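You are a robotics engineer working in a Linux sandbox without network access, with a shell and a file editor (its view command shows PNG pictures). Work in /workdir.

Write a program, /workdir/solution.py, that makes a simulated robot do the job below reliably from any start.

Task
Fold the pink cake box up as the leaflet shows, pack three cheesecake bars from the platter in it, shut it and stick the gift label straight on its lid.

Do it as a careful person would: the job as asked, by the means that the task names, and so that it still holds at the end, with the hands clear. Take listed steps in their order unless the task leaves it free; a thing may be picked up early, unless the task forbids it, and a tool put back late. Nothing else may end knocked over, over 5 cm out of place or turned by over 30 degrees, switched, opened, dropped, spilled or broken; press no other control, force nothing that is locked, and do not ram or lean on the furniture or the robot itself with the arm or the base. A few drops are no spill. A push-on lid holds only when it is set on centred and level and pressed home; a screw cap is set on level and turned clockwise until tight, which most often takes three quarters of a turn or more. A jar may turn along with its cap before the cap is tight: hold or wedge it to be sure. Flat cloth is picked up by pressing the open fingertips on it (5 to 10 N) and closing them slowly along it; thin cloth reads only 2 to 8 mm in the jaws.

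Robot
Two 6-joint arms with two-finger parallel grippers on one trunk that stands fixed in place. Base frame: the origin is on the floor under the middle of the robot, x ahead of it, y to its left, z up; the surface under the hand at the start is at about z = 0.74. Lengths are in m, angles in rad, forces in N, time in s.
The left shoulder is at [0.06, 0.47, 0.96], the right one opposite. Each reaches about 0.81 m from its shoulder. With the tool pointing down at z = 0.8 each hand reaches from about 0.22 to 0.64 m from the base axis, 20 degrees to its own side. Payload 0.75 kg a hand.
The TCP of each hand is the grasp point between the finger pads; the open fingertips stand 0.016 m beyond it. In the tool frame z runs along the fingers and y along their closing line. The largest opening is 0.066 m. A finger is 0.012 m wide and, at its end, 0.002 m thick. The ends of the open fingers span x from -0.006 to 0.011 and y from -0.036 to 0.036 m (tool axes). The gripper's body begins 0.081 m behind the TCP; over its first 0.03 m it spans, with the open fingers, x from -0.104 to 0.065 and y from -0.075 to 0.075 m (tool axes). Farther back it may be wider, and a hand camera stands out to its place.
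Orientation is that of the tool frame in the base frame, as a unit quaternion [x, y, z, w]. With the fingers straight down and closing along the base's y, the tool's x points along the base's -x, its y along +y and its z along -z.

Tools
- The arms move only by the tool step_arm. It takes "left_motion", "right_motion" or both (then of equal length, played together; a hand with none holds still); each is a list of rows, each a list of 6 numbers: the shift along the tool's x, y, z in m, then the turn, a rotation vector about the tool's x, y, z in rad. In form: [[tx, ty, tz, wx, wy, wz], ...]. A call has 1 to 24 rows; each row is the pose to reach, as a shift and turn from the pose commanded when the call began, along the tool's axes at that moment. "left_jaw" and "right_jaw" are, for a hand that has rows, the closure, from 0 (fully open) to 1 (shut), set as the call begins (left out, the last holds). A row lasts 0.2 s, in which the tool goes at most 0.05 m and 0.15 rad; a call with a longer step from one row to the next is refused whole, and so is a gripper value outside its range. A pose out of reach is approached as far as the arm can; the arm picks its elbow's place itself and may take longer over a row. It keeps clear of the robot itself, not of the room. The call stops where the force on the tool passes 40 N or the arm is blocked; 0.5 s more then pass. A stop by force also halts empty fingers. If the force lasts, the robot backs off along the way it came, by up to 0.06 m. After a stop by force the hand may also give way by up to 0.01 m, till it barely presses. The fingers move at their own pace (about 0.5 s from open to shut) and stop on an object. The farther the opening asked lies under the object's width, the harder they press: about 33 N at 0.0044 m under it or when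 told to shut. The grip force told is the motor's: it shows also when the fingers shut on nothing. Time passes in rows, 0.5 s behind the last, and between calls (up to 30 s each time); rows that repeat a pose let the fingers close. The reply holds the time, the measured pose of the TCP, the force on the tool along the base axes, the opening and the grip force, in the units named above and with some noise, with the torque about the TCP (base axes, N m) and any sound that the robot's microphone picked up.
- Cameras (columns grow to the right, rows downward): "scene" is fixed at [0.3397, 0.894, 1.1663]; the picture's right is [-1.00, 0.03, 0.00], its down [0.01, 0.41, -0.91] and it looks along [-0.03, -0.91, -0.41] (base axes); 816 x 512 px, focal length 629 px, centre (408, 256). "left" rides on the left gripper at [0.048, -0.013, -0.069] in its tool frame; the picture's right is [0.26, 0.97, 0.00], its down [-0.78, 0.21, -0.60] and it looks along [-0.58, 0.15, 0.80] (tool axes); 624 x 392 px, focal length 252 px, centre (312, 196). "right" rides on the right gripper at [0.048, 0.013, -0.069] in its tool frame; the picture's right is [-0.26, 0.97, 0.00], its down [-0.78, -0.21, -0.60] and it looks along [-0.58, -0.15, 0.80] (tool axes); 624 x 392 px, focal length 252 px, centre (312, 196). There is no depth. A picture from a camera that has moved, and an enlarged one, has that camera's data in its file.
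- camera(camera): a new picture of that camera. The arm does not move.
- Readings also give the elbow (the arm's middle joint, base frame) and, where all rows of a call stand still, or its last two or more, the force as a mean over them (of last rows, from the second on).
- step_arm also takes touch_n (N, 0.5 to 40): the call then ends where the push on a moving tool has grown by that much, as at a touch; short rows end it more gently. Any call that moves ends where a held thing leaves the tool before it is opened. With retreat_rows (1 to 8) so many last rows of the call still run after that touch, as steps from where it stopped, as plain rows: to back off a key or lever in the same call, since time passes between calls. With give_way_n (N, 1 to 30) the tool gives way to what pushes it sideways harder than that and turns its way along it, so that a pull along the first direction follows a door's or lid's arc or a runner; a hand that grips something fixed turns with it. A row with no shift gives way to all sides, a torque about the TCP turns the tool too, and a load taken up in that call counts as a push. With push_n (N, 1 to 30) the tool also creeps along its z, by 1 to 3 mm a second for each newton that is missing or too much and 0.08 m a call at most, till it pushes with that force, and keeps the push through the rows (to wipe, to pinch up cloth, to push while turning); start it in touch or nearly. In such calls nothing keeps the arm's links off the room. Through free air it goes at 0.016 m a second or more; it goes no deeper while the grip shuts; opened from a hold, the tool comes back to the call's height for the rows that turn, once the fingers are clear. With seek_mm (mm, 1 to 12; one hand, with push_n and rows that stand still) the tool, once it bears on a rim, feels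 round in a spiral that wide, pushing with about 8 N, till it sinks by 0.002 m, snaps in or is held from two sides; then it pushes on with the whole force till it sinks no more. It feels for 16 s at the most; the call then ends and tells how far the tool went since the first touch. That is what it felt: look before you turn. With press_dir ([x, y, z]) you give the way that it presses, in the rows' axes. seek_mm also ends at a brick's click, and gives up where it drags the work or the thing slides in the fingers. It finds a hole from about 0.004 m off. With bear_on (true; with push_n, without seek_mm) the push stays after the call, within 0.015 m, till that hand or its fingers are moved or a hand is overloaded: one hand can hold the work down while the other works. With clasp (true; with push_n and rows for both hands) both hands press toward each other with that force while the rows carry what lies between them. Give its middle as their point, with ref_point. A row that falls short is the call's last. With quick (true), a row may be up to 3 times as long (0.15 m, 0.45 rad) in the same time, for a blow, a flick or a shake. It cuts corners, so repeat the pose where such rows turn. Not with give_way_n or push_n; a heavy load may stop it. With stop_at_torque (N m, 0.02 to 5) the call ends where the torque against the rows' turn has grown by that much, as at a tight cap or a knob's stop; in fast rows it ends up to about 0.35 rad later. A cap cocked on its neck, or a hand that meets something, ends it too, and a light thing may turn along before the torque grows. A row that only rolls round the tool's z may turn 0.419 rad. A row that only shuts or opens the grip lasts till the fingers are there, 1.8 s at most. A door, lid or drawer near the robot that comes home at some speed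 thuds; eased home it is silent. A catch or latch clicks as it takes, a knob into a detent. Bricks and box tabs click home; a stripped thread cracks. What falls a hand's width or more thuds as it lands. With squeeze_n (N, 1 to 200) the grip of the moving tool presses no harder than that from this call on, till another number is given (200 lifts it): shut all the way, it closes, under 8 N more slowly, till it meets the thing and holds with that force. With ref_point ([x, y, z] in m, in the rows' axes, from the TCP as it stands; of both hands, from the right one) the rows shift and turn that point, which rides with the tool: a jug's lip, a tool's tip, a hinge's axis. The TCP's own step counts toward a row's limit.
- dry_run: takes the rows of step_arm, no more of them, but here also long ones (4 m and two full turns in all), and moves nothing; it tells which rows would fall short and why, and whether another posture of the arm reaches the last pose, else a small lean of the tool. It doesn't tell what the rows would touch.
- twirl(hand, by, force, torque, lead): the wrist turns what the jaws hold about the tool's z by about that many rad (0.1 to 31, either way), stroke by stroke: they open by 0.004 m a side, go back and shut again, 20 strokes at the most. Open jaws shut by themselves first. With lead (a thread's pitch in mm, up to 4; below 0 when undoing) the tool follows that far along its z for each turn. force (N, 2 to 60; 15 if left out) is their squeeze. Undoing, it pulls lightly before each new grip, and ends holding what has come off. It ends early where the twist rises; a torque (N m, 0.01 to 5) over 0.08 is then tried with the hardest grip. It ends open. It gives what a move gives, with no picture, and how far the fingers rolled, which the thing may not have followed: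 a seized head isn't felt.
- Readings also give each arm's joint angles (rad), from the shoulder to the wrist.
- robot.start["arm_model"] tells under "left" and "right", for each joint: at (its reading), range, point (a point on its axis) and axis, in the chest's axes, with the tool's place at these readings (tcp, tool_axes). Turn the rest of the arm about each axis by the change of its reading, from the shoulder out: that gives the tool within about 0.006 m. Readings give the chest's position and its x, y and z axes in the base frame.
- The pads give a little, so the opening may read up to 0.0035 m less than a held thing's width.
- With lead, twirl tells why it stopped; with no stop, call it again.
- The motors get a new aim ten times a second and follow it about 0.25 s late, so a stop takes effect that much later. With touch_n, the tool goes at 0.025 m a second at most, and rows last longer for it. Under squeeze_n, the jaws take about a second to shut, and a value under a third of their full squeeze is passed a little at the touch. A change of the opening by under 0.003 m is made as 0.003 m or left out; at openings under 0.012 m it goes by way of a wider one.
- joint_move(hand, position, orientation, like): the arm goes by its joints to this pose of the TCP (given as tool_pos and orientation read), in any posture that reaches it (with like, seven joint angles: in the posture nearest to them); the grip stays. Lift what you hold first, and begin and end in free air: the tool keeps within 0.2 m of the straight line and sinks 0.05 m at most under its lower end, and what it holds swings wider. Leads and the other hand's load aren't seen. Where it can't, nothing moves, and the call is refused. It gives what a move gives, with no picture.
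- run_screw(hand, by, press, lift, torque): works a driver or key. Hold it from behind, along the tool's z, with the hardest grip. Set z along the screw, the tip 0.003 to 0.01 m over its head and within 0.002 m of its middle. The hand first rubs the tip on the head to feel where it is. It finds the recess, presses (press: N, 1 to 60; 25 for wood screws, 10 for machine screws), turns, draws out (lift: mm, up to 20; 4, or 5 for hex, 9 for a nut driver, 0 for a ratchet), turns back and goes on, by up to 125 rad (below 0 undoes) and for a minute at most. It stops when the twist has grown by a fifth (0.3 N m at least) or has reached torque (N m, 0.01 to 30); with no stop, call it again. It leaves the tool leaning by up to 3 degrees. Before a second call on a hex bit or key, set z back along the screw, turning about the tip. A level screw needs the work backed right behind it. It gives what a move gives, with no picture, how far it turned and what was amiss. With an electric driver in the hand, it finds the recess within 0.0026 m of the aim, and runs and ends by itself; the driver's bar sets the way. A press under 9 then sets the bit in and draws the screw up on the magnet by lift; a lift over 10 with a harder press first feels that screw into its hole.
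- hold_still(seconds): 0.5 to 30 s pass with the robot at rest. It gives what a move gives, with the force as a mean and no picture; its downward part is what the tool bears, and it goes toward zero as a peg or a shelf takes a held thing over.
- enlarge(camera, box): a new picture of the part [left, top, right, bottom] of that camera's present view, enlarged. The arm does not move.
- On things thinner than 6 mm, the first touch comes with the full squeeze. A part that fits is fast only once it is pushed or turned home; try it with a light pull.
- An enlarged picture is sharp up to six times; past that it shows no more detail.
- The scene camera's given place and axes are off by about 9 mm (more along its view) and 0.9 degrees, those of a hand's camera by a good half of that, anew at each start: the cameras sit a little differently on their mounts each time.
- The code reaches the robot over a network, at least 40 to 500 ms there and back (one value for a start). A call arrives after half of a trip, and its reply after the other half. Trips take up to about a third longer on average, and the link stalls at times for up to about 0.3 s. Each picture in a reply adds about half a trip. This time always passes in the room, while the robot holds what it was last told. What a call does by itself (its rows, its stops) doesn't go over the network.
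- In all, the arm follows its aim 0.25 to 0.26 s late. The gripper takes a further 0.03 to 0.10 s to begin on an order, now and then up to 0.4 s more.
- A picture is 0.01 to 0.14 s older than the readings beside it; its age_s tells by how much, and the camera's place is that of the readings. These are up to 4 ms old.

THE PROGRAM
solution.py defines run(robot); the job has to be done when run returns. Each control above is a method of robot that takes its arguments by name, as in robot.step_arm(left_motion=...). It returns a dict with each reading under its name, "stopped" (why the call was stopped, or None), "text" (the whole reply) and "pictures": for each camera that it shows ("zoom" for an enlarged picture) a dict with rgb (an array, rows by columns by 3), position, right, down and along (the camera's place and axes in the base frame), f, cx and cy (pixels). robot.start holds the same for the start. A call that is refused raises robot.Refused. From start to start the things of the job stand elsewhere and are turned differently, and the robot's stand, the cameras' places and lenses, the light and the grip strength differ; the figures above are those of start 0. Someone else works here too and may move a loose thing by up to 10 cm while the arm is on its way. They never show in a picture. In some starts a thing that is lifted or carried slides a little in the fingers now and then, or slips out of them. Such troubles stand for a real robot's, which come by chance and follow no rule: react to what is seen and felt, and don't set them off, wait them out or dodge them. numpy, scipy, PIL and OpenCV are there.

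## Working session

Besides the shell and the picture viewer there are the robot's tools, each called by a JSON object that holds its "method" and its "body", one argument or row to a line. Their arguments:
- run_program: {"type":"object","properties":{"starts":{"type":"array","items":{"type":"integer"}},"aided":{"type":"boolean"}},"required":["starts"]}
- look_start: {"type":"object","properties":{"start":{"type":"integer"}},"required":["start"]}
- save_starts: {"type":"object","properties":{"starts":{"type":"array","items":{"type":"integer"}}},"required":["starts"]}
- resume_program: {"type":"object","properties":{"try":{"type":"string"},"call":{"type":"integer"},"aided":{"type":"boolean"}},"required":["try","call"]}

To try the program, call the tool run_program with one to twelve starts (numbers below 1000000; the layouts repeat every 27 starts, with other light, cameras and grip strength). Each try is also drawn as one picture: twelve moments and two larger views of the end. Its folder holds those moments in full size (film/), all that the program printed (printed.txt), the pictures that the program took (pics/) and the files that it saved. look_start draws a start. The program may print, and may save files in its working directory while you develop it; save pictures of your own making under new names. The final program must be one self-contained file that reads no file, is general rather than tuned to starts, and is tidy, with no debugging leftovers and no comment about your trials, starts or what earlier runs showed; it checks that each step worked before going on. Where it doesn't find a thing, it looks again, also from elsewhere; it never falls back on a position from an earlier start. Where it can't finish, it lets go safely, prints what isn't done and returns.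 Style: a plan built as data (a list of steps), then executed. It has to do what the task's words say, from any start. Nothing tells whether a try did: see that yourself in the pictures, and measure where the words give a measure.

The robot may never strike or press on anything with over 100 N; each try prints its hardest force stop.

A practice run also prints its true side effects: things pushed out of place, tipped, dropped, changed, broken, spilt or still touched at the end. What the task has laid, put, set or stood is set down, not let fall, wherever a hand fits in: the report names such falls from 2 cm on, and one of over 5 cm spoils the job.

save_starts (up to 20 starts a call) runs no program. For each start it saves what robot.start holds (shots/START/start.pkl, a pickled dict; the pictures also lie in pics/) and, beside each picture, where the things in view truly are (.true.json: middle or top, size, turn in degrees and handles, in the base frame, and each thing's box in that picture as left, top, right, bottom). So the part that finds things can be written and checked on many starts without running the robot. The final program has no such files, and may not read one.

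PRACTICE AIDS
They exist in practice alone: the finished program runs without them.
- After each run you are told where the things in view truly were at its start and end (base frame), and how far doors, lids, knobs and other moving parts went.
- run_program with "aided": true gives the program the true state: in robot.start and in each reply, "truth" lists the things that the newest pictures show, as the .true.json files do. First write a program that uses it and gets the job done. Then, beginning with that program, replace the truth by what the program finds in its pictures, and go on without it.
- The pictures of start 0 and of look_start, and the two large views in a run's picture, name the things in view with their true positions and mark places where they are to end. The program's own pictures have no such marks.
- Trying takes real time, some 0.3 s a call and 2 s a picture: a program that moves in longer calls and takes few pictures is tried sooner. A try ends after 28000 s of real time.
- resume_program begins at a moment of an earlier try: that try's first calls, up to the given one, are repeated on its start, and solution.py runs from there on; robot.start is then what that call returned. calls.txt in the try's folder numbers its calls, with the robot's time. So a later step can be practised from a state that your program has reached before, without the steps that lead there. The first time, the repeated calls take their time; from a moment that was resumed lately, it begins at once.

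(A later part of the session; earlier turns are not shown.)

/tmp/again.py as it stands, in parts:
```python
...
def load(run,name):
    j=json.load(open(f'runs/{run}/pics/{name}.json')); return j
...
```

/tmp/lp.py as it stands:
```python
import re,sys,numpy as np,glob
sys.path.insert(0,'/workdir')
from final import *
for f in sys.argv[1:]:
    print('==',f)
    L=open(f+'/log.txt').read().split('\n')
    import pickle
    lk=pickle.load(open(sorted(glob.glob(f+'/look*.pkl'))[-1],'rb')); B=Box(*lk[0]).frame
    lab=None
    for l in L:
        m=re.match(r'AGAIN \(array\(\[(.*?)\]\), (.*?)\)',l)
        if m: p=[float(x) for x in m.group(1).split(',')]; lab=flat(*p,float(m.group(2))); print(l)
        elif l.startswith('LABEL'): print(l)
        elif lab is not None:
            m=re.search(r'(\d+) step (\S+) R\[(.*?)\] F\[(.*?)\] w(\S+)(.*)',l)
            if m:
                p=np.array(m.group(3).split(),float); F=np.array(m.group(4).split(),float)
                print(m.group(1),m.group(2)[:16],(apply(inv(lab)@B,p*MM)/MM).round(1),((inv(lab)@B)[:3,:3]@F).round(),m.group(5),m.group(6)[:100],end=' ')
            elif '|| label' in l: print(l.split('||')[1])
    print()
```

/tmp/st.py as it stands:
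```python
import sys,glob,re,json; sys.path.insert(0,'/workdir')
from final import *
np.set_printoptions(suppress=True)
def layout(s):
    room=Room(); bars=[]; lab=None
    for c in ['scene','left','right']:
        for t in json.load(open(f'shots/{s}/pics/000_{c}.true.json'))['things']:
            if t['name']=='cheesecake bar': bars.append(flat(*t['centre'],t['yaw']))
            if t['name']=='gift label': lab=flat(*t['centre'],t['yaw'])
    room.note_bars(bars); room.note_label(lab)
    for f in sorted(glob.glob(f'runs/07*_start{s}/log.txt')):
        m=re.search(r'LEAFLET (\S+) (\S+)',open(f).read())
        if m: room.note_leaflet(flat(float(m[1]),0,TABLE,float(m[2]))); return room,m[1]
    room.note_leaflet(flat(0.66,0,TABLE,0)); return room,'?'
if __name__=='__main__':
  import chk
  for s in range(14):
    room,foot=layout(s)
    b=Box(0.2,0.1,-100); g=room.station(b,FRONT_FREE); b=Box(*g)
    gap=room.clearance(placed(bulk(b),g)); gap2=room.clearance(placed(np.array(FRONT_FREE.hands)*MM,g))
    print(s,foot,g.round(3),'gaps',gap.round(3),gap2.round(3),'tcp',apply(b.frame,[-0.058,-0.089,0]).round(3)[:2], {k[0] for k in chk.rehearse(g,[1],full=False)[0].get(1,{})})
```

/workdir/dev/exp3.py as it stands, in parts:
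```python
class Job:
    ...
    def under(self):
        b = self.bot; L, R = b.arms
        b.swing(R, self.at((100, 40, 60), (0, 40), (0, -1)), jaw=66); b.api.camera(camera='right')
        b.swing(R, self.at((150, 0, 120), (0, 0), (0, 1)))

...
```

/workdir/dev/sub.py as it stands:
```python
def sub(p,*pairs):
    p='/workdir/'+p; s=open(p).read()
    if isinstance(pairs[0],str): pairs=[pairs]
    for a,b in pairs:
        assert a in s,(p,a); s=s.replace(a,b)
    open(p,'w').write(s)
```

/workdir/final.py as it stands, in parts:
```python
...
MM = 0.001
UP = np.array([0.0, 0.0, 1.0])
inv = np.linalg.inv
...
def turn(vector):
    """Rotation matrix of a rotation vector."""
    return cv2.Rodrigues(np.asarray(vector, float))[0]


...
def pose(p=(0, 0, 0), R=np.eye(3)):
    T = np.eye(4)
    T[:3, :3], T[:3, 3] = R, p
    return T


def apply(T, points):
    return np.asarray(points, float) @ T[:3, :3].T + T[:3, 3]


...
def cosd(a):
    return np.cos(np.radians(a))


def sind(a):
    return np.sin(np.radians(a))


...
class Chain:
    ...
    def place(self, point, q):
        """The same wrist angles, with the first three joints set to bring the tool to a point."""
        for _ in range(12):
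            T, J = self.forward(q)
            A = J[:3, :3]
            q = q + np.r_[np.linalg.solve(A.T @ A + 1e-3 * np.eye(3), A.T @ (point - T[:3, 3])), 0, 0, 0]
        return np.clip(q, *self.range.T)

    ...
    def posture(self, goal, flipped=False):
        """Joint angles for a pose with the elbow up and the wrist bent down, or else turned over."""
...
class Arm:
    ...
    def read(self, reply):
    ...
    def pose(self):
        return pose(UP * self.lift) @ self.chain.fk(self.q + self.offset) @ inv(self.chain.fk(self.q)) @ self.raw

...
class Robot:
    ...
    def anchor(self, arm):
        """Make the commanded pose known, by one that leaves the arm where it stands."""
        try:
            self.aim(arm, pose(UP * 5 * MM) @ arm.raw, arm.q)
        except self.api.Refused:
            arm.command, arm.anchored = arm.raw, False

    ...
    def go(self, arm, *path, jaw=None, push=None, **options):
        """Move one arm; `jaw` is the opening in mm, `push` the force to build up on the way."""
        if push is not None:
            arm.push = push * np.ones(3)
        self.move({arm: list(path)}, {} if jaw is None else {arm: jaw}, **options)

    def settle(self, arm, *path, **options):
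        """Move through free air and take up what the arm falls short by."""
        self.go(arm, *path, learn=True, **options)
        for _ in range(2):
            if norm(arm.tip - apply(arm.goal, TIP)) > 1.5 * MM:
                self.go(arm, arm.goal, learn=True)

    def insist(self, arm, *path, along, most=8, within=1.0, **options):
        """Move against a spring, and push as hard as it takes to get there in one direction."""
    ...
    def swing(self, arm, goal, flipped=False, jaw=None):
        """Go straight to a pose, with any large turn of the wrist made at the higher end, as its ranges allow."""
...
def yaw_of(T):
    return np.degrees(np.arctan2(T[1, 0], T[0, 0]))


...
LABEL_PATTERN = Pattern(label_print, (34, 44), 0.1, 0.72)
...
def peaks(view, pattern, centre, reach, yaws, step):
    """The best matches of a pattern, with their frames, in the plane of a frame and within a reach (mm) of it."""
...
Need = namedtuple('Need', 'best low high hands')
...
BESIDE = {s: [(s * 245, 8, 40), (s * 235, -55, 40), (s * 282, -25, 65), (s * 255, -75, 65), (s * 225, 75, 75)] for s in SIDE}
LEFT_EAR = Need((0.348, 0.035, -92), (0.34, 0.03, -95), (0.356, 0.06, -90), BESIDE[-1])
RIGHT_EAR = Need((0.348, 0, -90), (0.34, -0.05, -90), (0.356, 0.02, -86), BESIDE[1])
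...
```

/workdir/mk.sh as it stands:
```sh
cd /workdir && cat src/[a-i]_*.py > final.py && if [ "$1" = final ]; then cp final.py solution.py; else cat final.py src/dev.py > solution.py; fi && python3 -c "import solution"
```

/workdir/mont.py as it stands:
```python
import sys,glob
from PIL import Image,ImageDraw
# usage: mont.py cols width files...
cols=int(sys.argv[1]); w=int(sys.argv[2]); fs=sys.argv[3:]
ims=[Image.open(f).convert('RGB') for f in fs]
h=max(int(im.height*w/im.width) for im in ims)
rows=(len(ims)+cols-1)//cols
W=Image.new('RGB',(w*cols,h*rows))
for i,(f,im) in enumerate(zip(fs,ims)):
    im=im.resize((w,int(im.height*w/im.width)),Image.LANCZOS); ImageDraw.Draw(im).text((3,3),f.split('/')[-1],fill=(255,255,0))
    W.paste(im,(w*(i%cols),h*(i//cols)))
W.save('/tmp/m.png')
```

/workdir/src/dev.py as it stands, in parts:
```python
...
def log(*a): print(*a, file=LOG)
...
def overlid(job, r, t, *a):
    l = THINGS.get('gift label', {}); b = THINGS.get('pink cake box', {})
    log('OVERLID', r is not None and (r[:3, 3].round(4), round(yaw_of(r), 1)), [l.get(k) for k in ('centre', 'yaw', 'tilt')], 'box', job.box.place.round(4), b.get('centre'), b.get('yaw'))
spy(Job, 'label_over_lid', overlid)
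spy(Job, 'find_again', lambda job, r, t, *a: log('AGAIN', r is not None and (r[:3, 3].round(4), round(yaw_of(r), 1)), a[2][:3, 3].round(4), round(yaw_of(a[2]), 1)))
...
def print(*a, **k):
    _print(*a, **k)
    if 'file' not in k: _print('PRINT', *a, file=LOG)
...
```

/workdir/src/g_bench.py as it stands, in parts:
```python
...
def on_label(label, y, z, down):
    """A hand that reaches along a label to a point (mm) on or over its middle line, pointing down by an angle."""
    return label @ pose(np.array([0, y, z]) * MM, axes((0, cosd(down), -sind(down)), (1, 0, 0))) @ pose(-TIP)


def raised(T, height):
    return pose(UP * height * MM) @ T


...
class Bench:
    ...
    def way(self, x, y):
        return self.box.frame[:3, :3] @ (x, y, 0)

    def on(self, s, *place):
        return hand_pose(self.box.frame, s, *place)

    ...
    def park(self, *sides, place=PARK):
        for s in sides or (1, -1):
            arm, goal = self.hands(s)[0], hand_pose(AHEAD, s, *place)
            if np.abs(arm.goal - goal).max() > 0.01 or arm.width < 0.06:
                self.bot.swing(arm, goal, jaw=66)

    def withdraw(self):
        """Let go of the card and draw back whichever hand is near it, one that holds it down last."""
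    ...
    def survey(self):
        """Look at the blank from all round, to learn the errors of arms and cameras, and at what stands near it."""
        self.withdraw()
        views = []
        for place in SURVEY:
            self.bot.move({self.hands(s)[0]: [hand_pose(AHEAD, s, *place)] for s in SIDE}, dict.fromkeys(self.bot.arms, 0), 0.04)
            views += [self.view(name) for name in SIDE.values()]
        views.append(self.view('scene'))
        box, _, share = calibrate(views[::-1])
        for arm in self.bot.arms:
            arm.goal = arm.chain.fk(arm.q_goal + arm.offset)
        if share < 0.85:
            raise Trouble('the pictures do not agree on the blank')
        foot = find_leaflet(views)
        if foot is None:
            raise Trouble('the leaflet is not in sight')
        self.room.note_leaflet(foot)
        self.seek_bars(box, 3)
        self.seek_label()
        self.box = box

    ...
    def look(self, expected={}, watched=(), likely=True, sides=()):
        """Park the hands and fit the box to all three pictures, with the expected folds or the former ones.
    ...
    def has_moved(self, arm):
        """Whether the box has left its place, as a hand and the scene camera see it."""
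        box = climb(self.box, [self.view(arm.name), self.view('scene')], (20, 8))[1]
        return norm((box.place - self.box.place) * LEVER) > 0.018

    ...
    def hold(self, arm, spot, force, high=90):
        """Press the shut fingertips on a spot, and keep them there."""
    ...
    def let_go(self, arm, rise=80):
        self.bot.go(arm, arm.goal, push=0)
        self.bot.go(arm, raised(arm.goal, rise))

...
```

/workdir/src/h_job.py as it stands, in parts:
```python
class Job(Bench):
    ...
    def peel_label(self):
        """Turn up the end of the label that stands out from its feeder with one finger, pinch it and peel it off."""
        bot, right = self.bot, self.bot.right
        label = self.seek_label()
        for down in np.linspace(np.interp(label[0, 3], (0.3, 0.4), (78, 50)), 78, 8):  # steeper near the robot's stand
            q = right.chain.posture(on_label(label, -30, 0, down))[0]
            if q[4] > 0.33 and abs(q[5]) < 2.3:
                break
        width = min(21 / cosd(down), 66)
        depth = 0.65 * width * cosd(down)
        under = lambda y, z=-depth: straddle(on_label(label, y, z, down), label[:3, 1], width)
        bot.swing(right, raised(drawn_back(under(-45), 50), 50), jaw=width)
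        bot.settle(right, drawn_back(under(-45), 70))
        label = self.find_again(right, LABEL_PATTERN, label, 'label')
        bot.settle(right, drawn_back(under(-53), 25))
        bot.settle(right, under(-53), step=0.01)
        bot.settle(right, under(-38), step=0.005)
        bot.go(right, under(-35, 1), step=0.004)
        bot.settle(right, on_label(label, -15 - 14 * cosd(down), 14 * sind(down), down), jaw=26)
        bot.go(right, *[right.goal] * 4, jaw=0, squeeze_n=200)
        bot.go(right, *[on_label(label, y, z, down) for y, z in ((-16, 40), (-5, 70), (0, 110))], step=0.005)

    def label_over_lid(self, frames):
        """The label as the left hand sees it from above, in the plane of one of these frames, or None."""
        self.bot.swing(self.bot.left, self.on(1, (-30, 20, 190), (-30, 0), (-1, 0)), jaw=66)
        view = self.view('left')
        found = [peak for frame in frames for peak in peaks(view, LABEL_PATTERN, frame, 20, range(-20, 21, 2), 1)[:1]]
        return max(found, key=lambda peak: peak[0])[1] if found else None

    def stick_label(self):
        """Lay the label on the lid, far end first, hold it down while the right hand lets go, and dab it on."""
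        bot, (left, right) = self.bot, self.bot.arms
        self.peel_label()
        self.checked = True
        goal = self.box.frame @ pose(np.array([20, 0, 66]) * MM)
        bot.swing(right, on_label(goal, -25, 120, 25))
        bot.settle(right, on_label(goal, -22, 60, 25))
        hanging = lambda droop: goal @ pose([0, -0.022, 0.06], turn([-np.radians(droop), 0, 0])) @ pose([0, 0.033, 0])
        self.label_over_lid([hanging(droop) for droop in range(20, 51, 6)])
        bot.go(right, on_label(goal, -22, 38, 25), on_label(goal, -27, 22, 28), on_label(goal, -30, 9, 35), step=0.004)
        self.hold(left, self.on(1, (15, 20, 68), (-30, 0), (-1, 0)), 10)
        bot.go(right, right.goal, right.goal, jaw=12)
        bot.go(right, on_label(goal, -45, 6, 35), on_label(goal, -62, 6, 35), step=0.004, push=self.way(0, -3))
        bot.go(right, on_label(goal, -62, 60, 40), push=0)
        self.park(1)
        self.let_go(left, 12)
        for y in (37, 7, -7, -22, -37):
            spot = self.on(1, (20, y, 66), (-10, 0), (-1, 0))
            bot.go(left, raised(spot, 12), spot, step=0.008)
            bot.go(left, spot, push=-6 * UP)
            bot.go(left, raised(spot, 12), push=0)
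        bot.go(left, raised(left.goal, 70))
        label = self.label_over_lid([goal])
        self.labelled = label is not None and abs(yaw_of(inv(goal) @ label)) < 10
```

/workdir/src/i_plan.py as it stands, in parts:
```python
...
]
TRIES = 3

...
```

```bash
cd /workdir; python3 /tmp/lp.py runs/088_start{10,6,11,7} | grep -v module | cut -c1-150; python3 mont.py 3 620 $(for s in 10 6 4 11 7 2; do ls runs/088_start$s/pics/*right.png | tail -1; done)
```

```text
== runs/088_start10
LABEL (array([ 0.292, -0.391]), -75.5) [[0.288, -0.389, 0.815], -75.0]
LABEL (array([ 0.292, -0.39 ]), -75.5) [[0.288, -0.389, 0.815], -75.0]
AGAIN (array([ 0.2917, -0.3909,  0.815 ]), -75.5) [ 0.2915 -0.3904  0.815 ] -75.5
47 peel_label:1557< [ -1.2 -23.1  27.5] [0. 0. 1.] 65.9   label [0.288, -0.389, 0.815] -75.0 0
49 peel_label:1557< [ -1.5 -24.9  23.1] [0. 0. 2.] 65.9   label [0.288, -0.389, 0.815] -75.0 0
51 peel_label:1557< [ -1.2 -25.4  22. ] [-1. -1.  1.] 65.9   label [0.288, -0.389, 0.815] -75.0 0
53 peel_label:1558< [  1.3 -20.   -1.3] [-2. -0.  1.] 65.9   label [0.288, -0.389, 0.815] -75.0 0
55 peel_label:1558< [  1.8 -19.7  -2. ] [0. 0. 3.] 65.9   label [0.288, -0.389, 0.815] -75.0 0
57 peel_label:1558< [  1.9 -22.   -3.6] [1. 1. 0.] 65.9   label [0.288, -0.389, 0.815] -75.0 0
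59 peel_label:1559< [-1.3 -9.5 -3.6] [ 0. -2. -1.] 65.9   label [0.288, -0.389, 0.815] -75.0 0
61 peel_label:1559< [-1.2 -9.3 -3.2] [-3. -7.  0.] 65.9   label [0.288, -0.389, 0.815] -75.0 0
63 peel_label:1559< [-0.6 -9.2 -3.1] [-3. -8. -1.] 65.9   label [0.289, -0.389, 0.818] -75.0 9
65 peel_label:1560< [-0.2  7.1 14.9] [ 0.  0. -2.] 65.9   label [0.293, -0.388, 0.832] -75.0 38
67 peel_label:1561< [ 0.1 -7.7 19.6] [ 1.  3. -1.] 25.9   label [0.289, -0.389, 0.84] -75.0 31
69 peel_label:1561< [ -1.7 -13.8  17.5] [ 1.  1. -1.] 25.9   label [0.284, -0.389, 0.839] -75.0 29
71 peel_label:1561< [ -3.3 -16.7  16.2] [0. 1. 1.] 25.9   label [0.281, -0.388, 0.838] -75.0 28
73 peel_label:1562< [ -2.3 -15.8  17.4] [-3. -2. 16.] 3.6   label [0.294, -0.385, 0.841] -75.0 45
75 peel_label:1563< [  1.4   0.3 107.9] [-1.  0. -2.] 0.4   label [0.291, -0.39, 0.91] -75.0 79
== runs/088_start6
LABEL (array([ 0.417, -0.371]), -86.0) [[0.418, -0.374, 0.815], -85.0]
LABEL (array([ 0.418, -0.371]), -86.0) [[0.418, -0.374, 0.815], -85.0]
AGAIN (array([ 0.4199, -0.3728,  0.815 ]), -85.5) [ 0.4178 -0.3714  0.815 ] -86.0
47 peel_label:1557< [  1.6 -23.1  25.5] [0. 0. 1.] 65.9   label [0.418, -0.374, 0.815] -85.0 0
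49 peel_label:1557< [  4.  -23.8  22.4] [0. 0. 1.] 65.9   label [0.418, -0.374, 0.815] -85.0 0
51 peel_label:1557< [ -0.5 -26.4  21.2] [0. 0. 2.] 65.9   label [0.418, -0.374, 0.815] -85.0 0
53 peel_label:1558< [ -0.1 -21.1  -0.6] [-1.  1.  0.] 65.9   label [0.418, -0.374, 0.815] -85.0 0
55 peel_label:1558< [ -1.6 -20.6  -2.4] [0. 0. 1.] 65.9   label [0.418, -0.374, 0.815] -85.0 0
57 peel_label:1558< [ -0.4 -22.9  -4.2] [0. 0. 0.] 65.9   label [0.418, -0.374, 0.815] -85.0 0
59 peel_label:1559< [-2.5 -6.6 -2.2] [-0. -1.  1.] 65.9   label [0.421, -0.373, 0.822] -85.0 24
61 peel_label:1559< [-0.2 -3.7 -1.3] [ 1. -2.  1.] 65.9   label [0.421, -0.373, 0.823] -85.0 30
63 peel_label:1559< [-0.4 -2.5 -0.9] [-0. -1.  0.] 65.9   label [0.422, -0.373, 0.824] -85.0 34
65 peel_label:1560< [ 0.3 -2.7  7.1] [ 0.  1. -2.] 65.9   label [0.42, -0.374, 0.827] -85.0 20
67 peel_label:1561< [  0.  -14.3  14.1] [ 0.  3. -1.] 25.9   label [0.417, -0.374, 0.836] -85.0 25
69 peel_label:1561< [ -0.4 -18.   13. ] [-1.  3. -1.] 25.9   label [0.413, -0.374, 0.837] -85.0 36
71 peel_label:1562< [ -0.4 -12.2  23.6] [1. 5. 7.] 0.5   label [0.41, -0.374, 0.844] -85.0 72
73 peel_label:1563< [  1.6  -3.4 111.1] [-1.  1. -2.] 0.3   label [0.418, -0.376, 0.915] -85.0 78
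== runs/088_start11
LABEL (array([ 0.4  , -0.412]), -117.5) [[0.408, -0.407, 0.815], -116.0]
LABEL (array([ 0.399, -0.411]), -117.0) [[0.408, -0.407, 0.815], -116.0]
AGAIN (array([ 0.4011, -0.4122,  0.815 ]), -117.0) [ 0.3991 -0.4107  0.815 ] -117.0
46 peel_label:1557< [  0.3 -25.9  22.6] [0. 0. 1.] 66.0   label [0.408, -0.407, 0.815] -116.0 0
48 peel_label:1558< [  0.4 -21.8  -2.8] [0. 0. 1.] 66.0   label [0.408, -0.407, 0.815] -116.0 0
50 peel_label:1559< [  1.7 -11.7  -3.8] [ 2. -5.  1.] 66.0   label [0.408, -0.407, 0.815] -116.0 0
52 peel_label:1559< [ 1.1 -5.  -2.8] [ 1. -1.  1.] 66.0   label [0.411, -0.408, 0.823] -116.0 30
54 peel_label:1560< [-0.9  0.2  9.5] [ 0.  0. -3.] 66.0   label [0.411, -0.408, 0.828] -116.0 40
56 peel_label:1561< [ -2.5 -14.7  17.1] [-2.  1. -3.] 26.1   label [0.414, -0.409, 0.835] -116.0 25
58 peel_label:1561< [ -1.4 -15.6  16.4] [-1.  1.  0.] 26.1   label [0.413, -0.409, 0.834] -115.0 24
60 peel_label:1561< [ -1.7 -18.4  15. ] [-1.  2. -1.] 26.1   label [0.411, -0.407, 0.834] -115.0 23
62 peel_label:1562< [  1.4 -18.1  14.6] [-0.  1.  0.] 0.0   label [0.416, -0.413, 0.835] -116.0 19
64 peel_label:1563< [  3.8   0.3 106.1] [-1. -0. -1.] 0.0   label [0.409, -0.413, 0.902] -117.0 80
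== runs/088_start7
LABEL (array([ 0.61 , -0.279]), -119.0) [[0.612, -0.272, 0.815], -119.0]
LABEL (array([ 0.61 , -0.279]), -119.5) [[0.612, -0.272, 0.815], -119.0]
AGAIN (array([ 0.6094, -0.2769,  0.815 ]), -119.0) [ 0.6097 -0.2794  0.815 ] -119.5
52 peel_label:1557< [ -1.7 -25.6  31.1] [-1. -1.  2.] 65.7   label [0.612, -0.272, 0.815] -119.0 0
54 peel_label:1557< [ -0.3 -27.3  22.4] [ 1. -1.  1.] 65.7   label [0.612, -0.272, 0.815] -119.0 0
56 peel_label:1558< [  0.8 -19.7  -2.7] [0. 0. 1.] 65.7   label [0.612, -0.272, 0.815] -119.0 0
58 peel_label:1558< [  4.  -20.8  -4.8] [ 3. -2.  1.] 65.7   label [0.612, -0.272, 0.815] -119.0 0
60 peel_label:1558< [  3.  -20.2  -4.7] [ 1. -1.  1.] 65.7   label [0.612, -0.272, 0.815] -119.0 0
62 peel_label:1559< [ -5.9 -12.1   1.8] [ 4. -4.  0.] 66.0   label [0.612, -0.272, 0.816] -119.0 0
64 peel_label:1559< [ -7.  -11.3  -0.2] [ 2. -3.  1.] 66.0   label [0.612, -0.272, 0.815] -119.0 0
66 peel_label:1559< [ 3.3  1.6 -0.2] [ 1. -0.  0.] 65.7   label [0.614, -0.274, 0.827] -118.0 17
68 peel_label:1560< [3.1 0.4 5.8] [ 1. -1. -1.] 65.7   label [0.615, -0.274, 0.828] -118.0 18
70 peel_label:1561< [  1.6 -16.9  10.2] [-4.  3.  0.] 25.7   label [0.616, -0.274, 0.83] -118.0 23
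72 peel_label:1561< [  1.5 -19.5  10.4] [-1.  2. -1.] 25.7   label [0.615, -0.274, 0.829] -118.0 21
74 peel_label:1561< [  1.  -20.6  11.3] [ 0.  0. -2.] 25.7   label [0.615, -0.274, 0.829] -118.0 20
76 peel_label:1562< [ -1.4 -17.5  17.5] [ 1.  1. -1.] 0.0   label [0.622, -0.276, 0.834] -119.0 16
78 peel_label:1563< [ -1.8  -0.3 117.9] [ 4. -4. -1.] 0.0   label [0.616, -0.272, 0.909] -119.0 79
```

View /tmp/m.png

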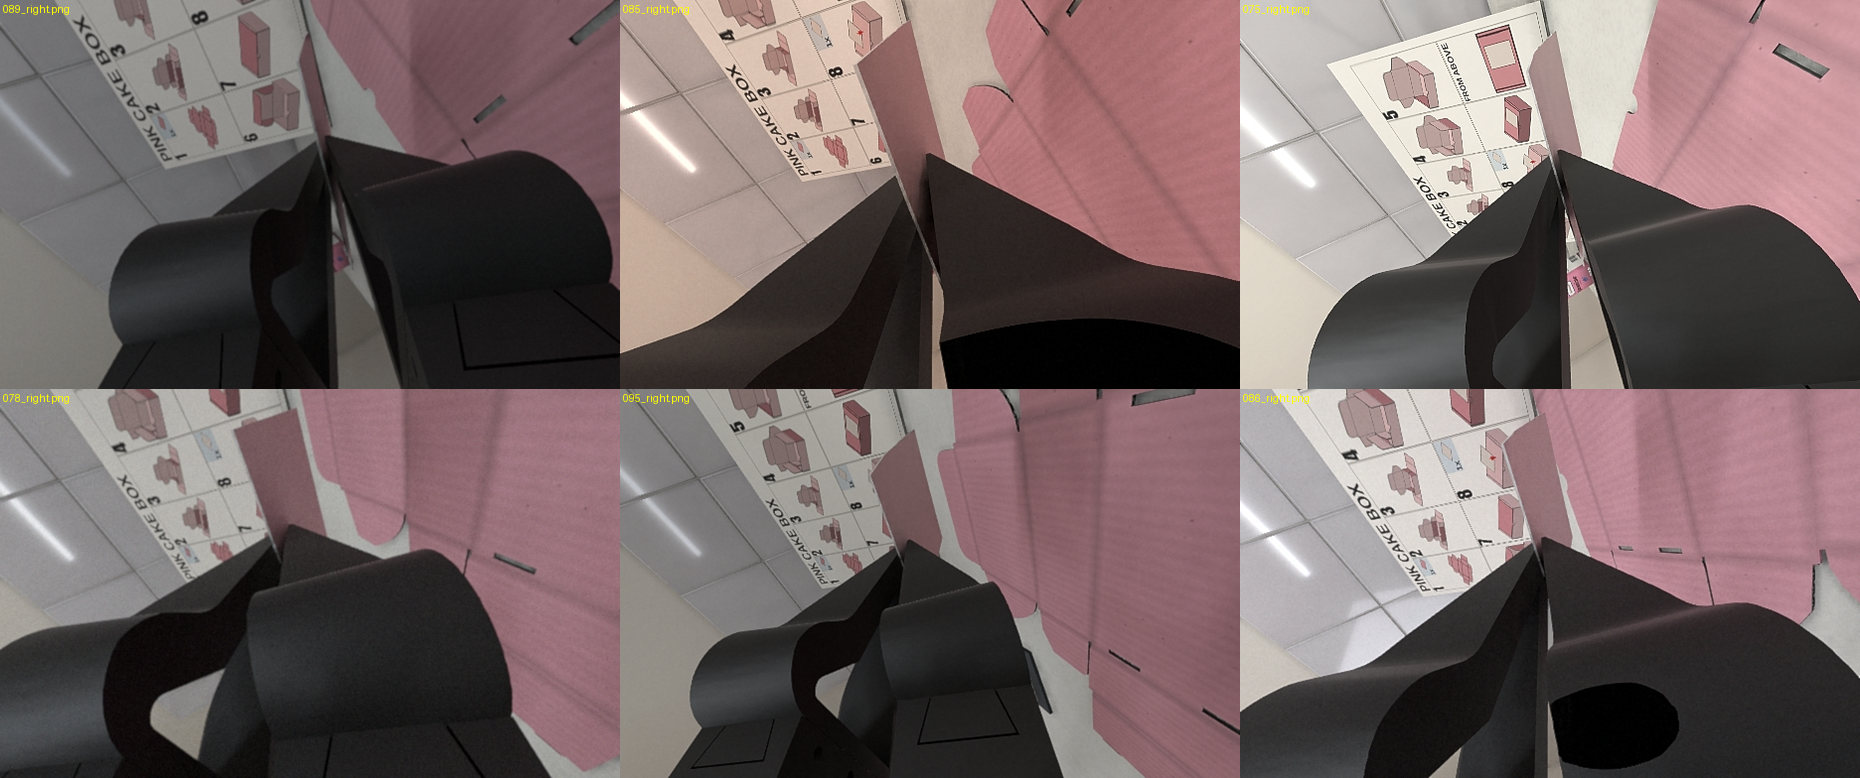

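```bash
cd /workdir; python3 - <<'E'
import sys; sys.path.insert(0,'dev')
from sub import sub
sub('src/h_job.py',"""            q = right.chain.posture(on_label(label, -30, 0, down))[0]
            if q[4] > 0.33 and abs(q[5]) < 2.3:
                break
""","""            postures = [right.chain.posture(on_label(label, y, z, down))[0] for y, z in ((-80, 60), (-30, 0), (0, 110))]
            if all(q[4] > 0.33 and abs(q[5]) < 2.3 for q in postures):
                break
""")
sub('src/h_job.py',"""        bot.settle(right, under(-38), step=0.005)
        bot.go(right, under(-35, 1), step=0.004)
""","""        bot.insist(right, under(-40), along=label[:3, 1], most=1.5, within=2, step=0.005)
        bot.go(right, under(-37, 1), step=0.004, push=0)
""")
sub('src/h_job.py',"-15 - 14 * cosd(down), 14 * sind(down)","-15 - 15 * cosd(down), 15 * sind(down)")
E
sh mk.sh; rm -f log.txt;  for l in "0.4 -0.41 -67" "0.41 -0.35 -60" "0.45 -0.42 -75" "0.5 -0.42 -62" "0.55 -0.35 -70" ; do echo $l; python3 chk.py label $l | grep -v 'hover\|hold:\|^24' | cut -c1-200; done; grep -n "def survey" -A4 src/g_bench.py; python3 - <<'E'
import pickle,glob
for f in sorted(glob.glob('/workdir/shots/*/start.pkl'),key=lambda f:int(f.split('/')[-2])):
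    s=pickle.load(open(f,'rb')); print(f.split('/')[-2], s['left_tool_pos'], s['right_tool_pos'], s['left_joint angles'], s['right_joint angles'])
E
```

```text
0.4 -0.41 -67
0.41 -0.35 -60
0.45 -0.42 -75
0.5 -0.42 -62
0.55 -0.35 -70
85:    def survey(self):
86-        """Look at the blank from all round, to learn the errors of arms and cameras, and at what stands near it."""
87-        self.withdraw()
88-        views = []
89-        for place in SURVEY:
0 [0.358, 0.316, 0.9933] [0.2842, -0.0438, 1.0508] [0.476, -0.042, 0.0, 1.845, 0.0, 1.356, 0.473] [1.086, 0.48, 0.0, 0.918, 0.002, 1.77, 1.079]
1 [0.3853, 0.263, 1.0523] [0.2851, -0.042, 1.0734] [0.567, 0.101, 0.0, 1.471, -0.002, 1.59, 0.564] [1.086, 0.513, 0.0, 0.784, 0.002, 1.866, 1.079]
2 [0.3663, 0.3308, 1.0721] [0.393, -0.6075, 0.9369] [0.426, -0.065, 0.0, 1.606, 0.002, 1.62, 0.421] [-0.391, 0.099, 0.0, 1.868, 0.0, 1.203, -0.389]
3 [0.3297, 0.2577, 1.0605] [0.344, -0.0769, 1.0006] [0.667, -0.042, 0.0, 1.618, 0.0, 1.585, 0.663] [0.944, 0.471, 0.0, 1.098, 0.0, 1.593, 0.937]
4 [0.3049, 0.4381, 1.0442] [0.283, 0.0442, 0.9452] [0.131, -0.356, 0.0, 1.986, 0.0, 1.529, 0.129] [1.162, 0.866, 0.0, 0.586, 0.0, 1.712, 1.152]
5 [0.3967, 0.3758, 1.0592] [0.2826, -0.0589, 1.0592] [0.272, -0.019, 0.0, 1.597, 0.0, 1.585, 0.271] [1.075, 0.417, 0.0, 0.991, 0.002, 1.756, 1.068]
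6 [0.3545, 0.2682, 1.0473] [0.2844, -0.0462, 1.0508] [0.602, 0.007, 0.0, 1.606, 0.0, 1.55, 0.599] [1.084, 0.466, 0.0, 0.939, 0.0, 1.758, 1.079]
7 [0.3792, 0.3433, 1.0239] [0.2841, -0.0462, 1.0509] [0.377, -0.033, 0.0, 1.731, 0.0, 1.464, 0.375] [1.084, 0.468, 0.0, 0.935, 0.002, 1.761, 1.077]
8 [0.342, 0.2409, 1.0703] [0.341, -0.0865, 0.9775] [0.682, 0.026, 0.0, 1.506, 0.0, 1.63, 0.679] [0.937, 0.438, 0.0, 1.229, 0.0, 1.497, 0.932]
9 [0.3503, 0.4283, 1.0469] [0.2827, 0.0428, 0.9443] [0.141, -0.204, 0.0, 1.84, 0.002, 1.527, 0.14] [1.161, 0.86, 0.0, 0.599, 0.0, 1.709, 1.152]
10 [0.3566, 0.2186, 1.0554] [0.3439, -0.0743, 1.0044] [0.703, 0.113, 0.0, 1.443, 0.002, 1.606, 0.7] [0.948, 0.48, 0.0, 1.072, 0.0, 1.611, 0.941]
11 [0.383, 0.2998, 1.075] [0.3447, -0.0692, 0.9678] [0.485, 0.035, 0.0, 1.48, 0.0, 1.648, 0.483] [0.953, 0.506, 0.0, 1.152, 0.0, 1.508, 0.946]
12 [0.3222, 0.2662, 1.0686] [0.2858, -0.0334, 1.0592] [0.66, -0.079, 0.0, 1.634, 0.0, 1.606, 0.656] [1.093, 0.541, 0.0, 0.787, 0.002, 1.838, 1.086]
13 [0.4136, 0.421, 0.9717] [0.2863, 0.0106, 0.9454] [0.138, 0.045, 0.0, 1.813, 0.0, 1.302, 0.134] [1.131, 0.688, 0.0, 0.913, 0.002, 1.566, 1.122]
```

```bash
cd /workdir; python3 - <<'E'
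import sys; sys.path.insert(0,'dev')
from sub import sub
s=open('src/h_job.py').read()
a=s.index('    def label_over_lid')
new='''    def label_over_lid(self, frames):
        """How the label lies in whichever of these frames it fits best, as the left hand sees it from above, or None."""
        self.bot.swing(self.bot.left, self.on(1, (-30, 20, 190), (-30, 0), (-1, 0)), jaw=66)
        view = self.view('left')
        found = [(score, inv(frame) @ label) for frame in frames
                 for score, label in peaks(view, LABEL_PATTERN, frame, 26, range(-20, 21, 2), 1)[:1]]
        return max(found, key=lambda peak: peak[0])[1] if found else None

    def stick_label(self):
        """Lay the label on the lid, far end first, hold it down while the right hand lets go, and dab it on."""
        bot, (left, right) = self.bot, self.bot.arms
        self.peel_label()
        if self.has_moved(left):
            self.look(sides=(-1,))
        self.checked = True
        goal = self.box.frame @ pose(np.array([20, 0, 66]) * MM)
        bot.swing(right, on_label(goal, -25, 120, 25))
        bot.settle(right, on_label(goal, -22, 60, 25))
        hanging = lambda droop: goal @ pose([0, -0.022, 0.06], turn([-np.radians(droop), 0, 0])) @ pose([0, 0.031, 0])
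        held = self.label_over_lid([hanging(droop) for droop in range(20, 45, 6)])
        aim = goal if held is None else goal @ inv(held)
        bot.settle(right, on_label(aim, -22, 55, 25))
        bot.go(right, on_label(aim, -22, 38, 25), on_label(aim, -27, 22, 28), on_label(aim, -30, 9, 35), step=0.004)
        self.hold(left, self.on(1, (15, 22, 68), (-30, 0), (-1, 0)), 10)
        bot.go(right, right.goal, right.goal, jaw=12)
        bot.go(right, on_label(aim, -45, 6, 35), on_label(goal, -64, 6, 35), step=0.004, push=self.way(0, -3))
        bot.go(right, on_label(goal, -64, 60, 40), push=0)
        self.park(1)
        self.let_go(left, 12)
        for y in (37, 7, -7, -22, -37):
            spot = self.on(1, (20, y, 66), (-10, 0), (-1, 0))
            bot.go(left, raised(spot, 12), spot, step=0.008)
            bot.go(left, spot, push=-6 * UP)
            bot.go(left, raised(spot, 12), push=0)
        bot.go(left, raised(left.goal, 70))
        stuck = self.label_over_lid([goal])
        self.labelled = stuck is not None and abs(yaw_of(stuck)) < 10
'''
open('src/h_job.py','w').write(s[:a]+new)
sub('src/g_bench.py',"""        self.withdraw()
        views = []
""","""        for arm in self.bot.arms:
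            self.bot.anchor(arm)
        views = []
""")
sub('src/dev.py',"""    l = THINGS.get('gift label', {}); b = THINGS.get('pink cake box', {})
""","""    l = THINGS.get('gift label', {}); b = THINGS.get('pink cake box', {})
    if l: log('LABELBOX', (apply(inv(job.box.frame), l['centre']) / MM).round(1), round(l['yaw'] - job.box.place[2], 1))
""")
sub('src/i_plan.py',"TRIES = 3","TRIES = 4")
E
cat > devcfg.py <<'E'
STOP = 99; LIMIT = 4800; PEEK = ['stick_label', 'peel_label']; HOOK = ''
E
sh mk.sh; rm -f log.txt; python3 chk.py all 24; cat > /tmp/st3.py <<'E'
E
cat /tmp/st2.py
```

```text
24 stick the label on 85 s 43 calls
import sys; sys.path.insert(0,'/tmp'); sys.path.insert(0,'/workdir')
from st import *
for s in range(14):
    room,foot=layout(s); out=[]
    for need,ang in ((SEESAW,{'front':46,'left inner':22,'right inner':22}),(LEFT_EAR,{'front':33,'back':85,'left inner':22,'right inner':22}),(RIGHT_EAR,{'front':33,'back':85,'left inner':22,'right inner':22,'left back ear':85})):
        b=Box(0.2,0.1,-100,ang); g=room.station(b,need); b=Box(*g,ang)
        out+=[g.round(3),room.clearance(placed(bulk(b),g)).round(3),room.clearance(placed(np.array(need.hands)*MM,g)).round(3)]
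    print(s,foot,*out)
```

```bash
cd /workdir; for y in -0.01 0.005 0.02; do for x in 0.335 0.362; do for yaw in -97 -88; do echo "$x $y $yaw: $(python3 chk.py at $x $y $yaw 6 | tail -n +2 | cut -c1-150 | tr '\n' ';')"; done; done; done; python3 /tmp/st2.py
```

```text
0.335 -0.01 -97: 
0.335 -0.01 -88:      UNREACH left take_back_ear: bot.settle(arm, drawn_back(astride, 60), jaw=66 if angle < 3 [0.357 0.149 0.835] 0.003 [ 0.81  0.25  2.43  3.05  0.47;     TRUNK left park: self.bot.swing(arm, goal, jaw=66) [0.139 0.149 1.033];
0.362 -0.01 -97: 
0.362 -0.01 -88:      UNREACH left take_back_ear: bot.go(arm, drawn_back(astride, 4), grip, step=0.012) [0.405 0.095 0.778] 0.006 [ 0.82  0.57  2.14  3.05  0.49 -3.05];
0.335 0.005 -97: 
0.335 0.005 -88:      UNREACH left take_back_ear: bot.go(arm, drawn_back(astride, 4), grip, step=0.012) [0.376 0.143 0.796] 0.002 [ 0.78  0.43  2.35  3.03  0.57 -3.05];     TRUNK left park: self.bot.swing(arm, goal, jaw=66) [0.14  0.143 1.021];
0.362 0.005 -97: 
0.362 0.005 -88: 
0.335 0.02 -97: 
0.335 0.02 -88:      UNREACH left take_back_ear: bot.go(arm, drawn_back(astride, 4), grip, step=0.012) [0.378 0.125 0.778] 0.008 [ 0.82  0.51  2.29  3.05  0.59 -3.05];
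0.362 0.02 -97: 
0.362 0.02 -88: 
0 0.627 [  0.325   0.034 -80.   ] 0.015 0.019 [  0.343   0.03  -90.   ] 0.022 0.02 [  0.351   0.02  -86.   ] 0.013 0.013
1 0.627 [  0.325   0.034 -90.5  ] 0.016 0.056 [  0.348   0.034 -91.875] 0.047 0.067 [  0.34   0.01 -90.  ] 0.039 0.015
2 0.651 [  0.345   0.034 -90.5  ] 0.02 0.142 [  0.348   0.034 -91.875] 0.071 0.085 [  0.348   0.    -90.   ] 0.074 0.067
3 0.689 [  0.348   0.    -90.5  ] 0.02 0.021 [  0.356   0.03  -95.   ] -0.005 -0.014 [  0.351   0.    -90.   ] 0.02 0.063
4 0.641 [  0.335   0.04  -90.5  ] 0.02 0.073 [  0.348   0.034 -91.875] 0.071 0.055 [  0.344   0.    -90.   ] 0.062 0.02
5 ? [  0.342   0.029 -89.   ] 0.032 0.021 [  0.348   0.034 -91.875] 0.046 0.067 [  0.348   0.    -90.   ] 0.066 0.108
6 0.703 [  0.348   0.034 -90.5  ] 0.069 0.044 [  0.348   0.034 -91.875] 0.071 0.099 [  0.348   0.    -90.   ] 0.074 0.076
7 ? [  0.348   0.034 -90.5  ] 0.026 0.026 [  0.348   0.034 -91.875] 0.058 0.081 [  0.348   0.    -90.   ] 0.074 0.108
8 0.725 [  0.348   0.034 -90.5  ] 0.082 0.059 [  0.348   0.034 -91.875] 0.071 0.115 [  0.348   0.    -90.   ] 0.074 0.106
9 0.703 [  0.348   0.034 -90.5  ] 0.048 0.131 [  0.348   0.034 -91.875] 0.048 0.116 [  0.348   0.015 -89.   ] 0.029 0.02
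10 0.645 [  0.335   0.011 -90.5  ] 0.021 0.03 [  0.356   0.03  -95.   ] 0.009 0.006 [  0.348   0.    -90.   ] 0.035 0.034
11 0.681 [  0.348   0.017 -92.   ] 0.022 0.021 [  0.34   0.03 -90.  ] 0.008 0.006 [  0.348   0.    -90.   ] 0.039 0.095
12 0.675 [  0.348   0.017 -90.5  ] 0.019 0.02 [  0.344   0.03  -95.   ] 0.002 -0.004 [  0.348   0.    -90.   ] 0.036 0.1
13 0.621 [  0.325  -0.011 -84.5  ] 0.01 0.011 [  0.356   0.03  -95.   ] 0.003 -0.003 [  0.34    0.005 -90.   ] 0.019 0.018
```

```bash
cd /workdir; python3 - <<'E'
import sys; sys.path.insert(0,'dev')
from sub import sub
sub('src/g_bench.py',"LEFT_EAR = Need((0.348, 0.035, -92), (0.34, 0.03, -95), (0.356, 0.06, -90), BESIDE[-1])","LEFT_EAR = Need((0.348, 0.035, -94), (0.341, 0.005, -97), (0.356, 0.06, -93), BESIDE[-1])")
E
sh mk.sh; rm -f log.txt; python3 chk.py corners 6; for y in 0 0.02; do for x in 0.334 0.362; do for yaw in -99 -91; do echo "$x $y $yaw: $(python3 chk.py at $x $y $yaw 6 | tail -n +2 | cut -c1-150 | tr '\n' ';')"; done; done; done; python3 /tmp/st2.py | cut -c1-100
```

```text
6
      fold the left back ear
      [0.333, 0.023, -87.5] TRUNK:l UNREACH:l
0.334 0 -99: 
0.334 0 -91: 
0.362 0 -99: 
0.362 0 -91: 
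0.334 0.02 -99: 
0.334 0.02 -91: 
0.362 0.02 -99: 
0.362 0.02 -91: 
0 0.627 [  0.325   0.034 -80.   ] 0.015 0.019 [  0.343   0.03  -90.   ] 0.022 0.02 [  0.351   0.02  
1 0.627 [  0.325   0.034 -90.5  ] 0.016 0.056 [  0.348   0.034 -91.875] 0.047 0.067 [  0.34   0.01 -
2 0.651 [  0.345   0.034 -90.5  ] 0.02 0.142 [  0.348   0.034 -91.875] 0.071 0.085 [  0.348   0.    
3 0.689 [  0.348   0.    -90.5  ] 0.02 0.021 [  0.356   0.03  -95.   ] -0.005 -0.014 [  0.351   0.  
4 0.641 [  0.335   0.04  -90.5  ] 0.02 0.073 [  0.348   0.034 -91.875] 0.071 0.055 [  0.344   0.    
5 ? [  0.342   0.029 -89.   ] 0.032 0.021 [  0.348   0.034 -91.875] 0.046 0.067 [  0.348   0.    -90
6 0.703 [  0.348   0.034 -90.5  ] 0.069 0.044 [  0.348   0.034 -91.875] 0.071 0.099 [  0.348   0.   
7 ? [  0.348   0.034 -90.5  ] 0.026 0.026 [  0.348   0.034 -91.875] 0.058 0.081 [  0.348   0.    -90
8 0.725 [  0.348   0.034 -90.5  ] 0.082 0.059 [  0.348   0.034 -91.875] 0.071 0.115 [  0.348   0.   
9 0.703 [  0.348   0.034 -90.5  ] 0.048 0.131 [  0.348   0.034 -91.875] 0.048 0.116 [  0.348   0.015
10 0.645 [  0.335   0.011 -90.5  ] 0.021 0.03 [  0.356   0.03  -95.   ] 0.009 0.006 [  0.348   0.   
11 0.681 [  0.348   0.017 -92.   ] 0.022 0.021 [  0.34   0.03 -90.  ] 0.008 0.006 [  0.348   0.    -
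12 0.675 [  0.348   0.017 -90.5  ] 0.019 0.02 [  0.344   0.03  -95.   ] 0.002 -0.004 [  0.348   0.  
13 0.621 [  0.325  -0.011 -84.5  ] 0.01 0.011 [  0.356   0.03  -95.   ] 0.003 -0.003 [  0.34    0.00Traceback (most recent call last):
  File "<stdin>", line 3, in <module>
  File "/workdir/dev/sub.py", line 5, in sub
    assert a in s,(p,a); s=s.replace(a,b)
           ^^^^^^
AssertionError: ('/workdir/src/g_bench.py', 'LEFT_EAR = Need((0.348, 0.035, -92), (0.34, 0.03, -95), (0.356, 0.06, -90), BESIDE[-1])')
```

```bash
cd /workdir; python3 - <<'E'
import sys; sys.path.insert(0,'dev')
from sub import sub
sub('src/i_plan.py',"LEFT_EAR = Need((0.348, 0.035, -92), (0.34, 0.03, -95), (0.356, 0.06, -90), BESIDE[-1])","LEFT_EAR = Need((0.348, 0.035, -94), (0.341, 0.005, -97), (0.356, 0.06, -93), BESIDE[-1])")
E
sh mk.sh; rm -f log.txt; python3 chk.py corners 6;  python3 /tmp/st2.py | cut -c1-100
```

```text
6
      fold the left back ear
      [0.334, -0.002, -90.5] UNREACH:l
0 0.627 [  0.325   0.034 -80.   ] 0.015 0.019 [  0.346   0.021 -93.   ] 0.024 0.02 [  0.351   0.02  
1 0.627 [  0.325   0.034 -90.5  ] 0.016 0.056 [  0.349   0.036 -94.   ] 0.054 0.059 [  0.34   0.01 -
2 0.651 [  0.345   0.034 -90.5  ] 0.02 0.142 [  0.349   0.036 -94.   ] 0.069 0.084 [  0.348   0.    
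3 0.689 [  0.348   0.    -90.5  ] 0.02 0.021 [  0.356   0.005 -97.   ] 0.017 0.003 [  0.351   0.    
4 0.641 [  0.335   0.04  -90.5  ] 0.02 0.073 [  0.349   0.036 -94.   ] 0.069 0.058 [  0.344   0.    
5 ? [  0.342   0.029 -89.   ] 0.032 0.021 [  0.349   0.036 -94.   ] 0.038 0.058 [  0.348   0.    -90
6 0.703 [  0.348   0.034 -90.5  ] 0.069 0.044 [  0.349   0.036 -94.   ] 0.069 0.09 [  0.348   0.    
7 ? [  0.348   0.034 -90.5  ] 0.026 0.026 [  0.349   0.036 -94.   ] 0.051 0.071 [  0.348   0.    -90
8 0.725 [  0.348   0.034 -90.5  ] 0.082 0.059 [  0.349   0.036 -94.   ] 0.069 0.105 [  0.348   0.   
9 0.703 [  0.348   0.034 -90.5  ] 0.048 0.131 [  0.349   0.036 -94.   ] 0.052 0.126 [  0.348   0.015
10 0.645 [  0.335   0.011 -90.5  ] 0.021 0.03 [  0.352   0.013 -96.5  ] 0.021 0.02 [  0.348   0.    
11 0.681 [  0.348   0.017 -92.   ] 0.022 0.021 [  0.355   0.005 -97.   ] 0.032 0.02 [  0.348   0.   
12 0.675 [  0.348   0.017 -90.5  ] 0.019 0.02 [  0.341   0.005 -93.   ] 0.028 0.015 [  0.348   0.   
13 0.621 [  0.325  -0.011 -84.5  ] 0.01 0.011 [  0.352   0.005 -97.   ] 0.019 0.019 [  0.34    0.005
```

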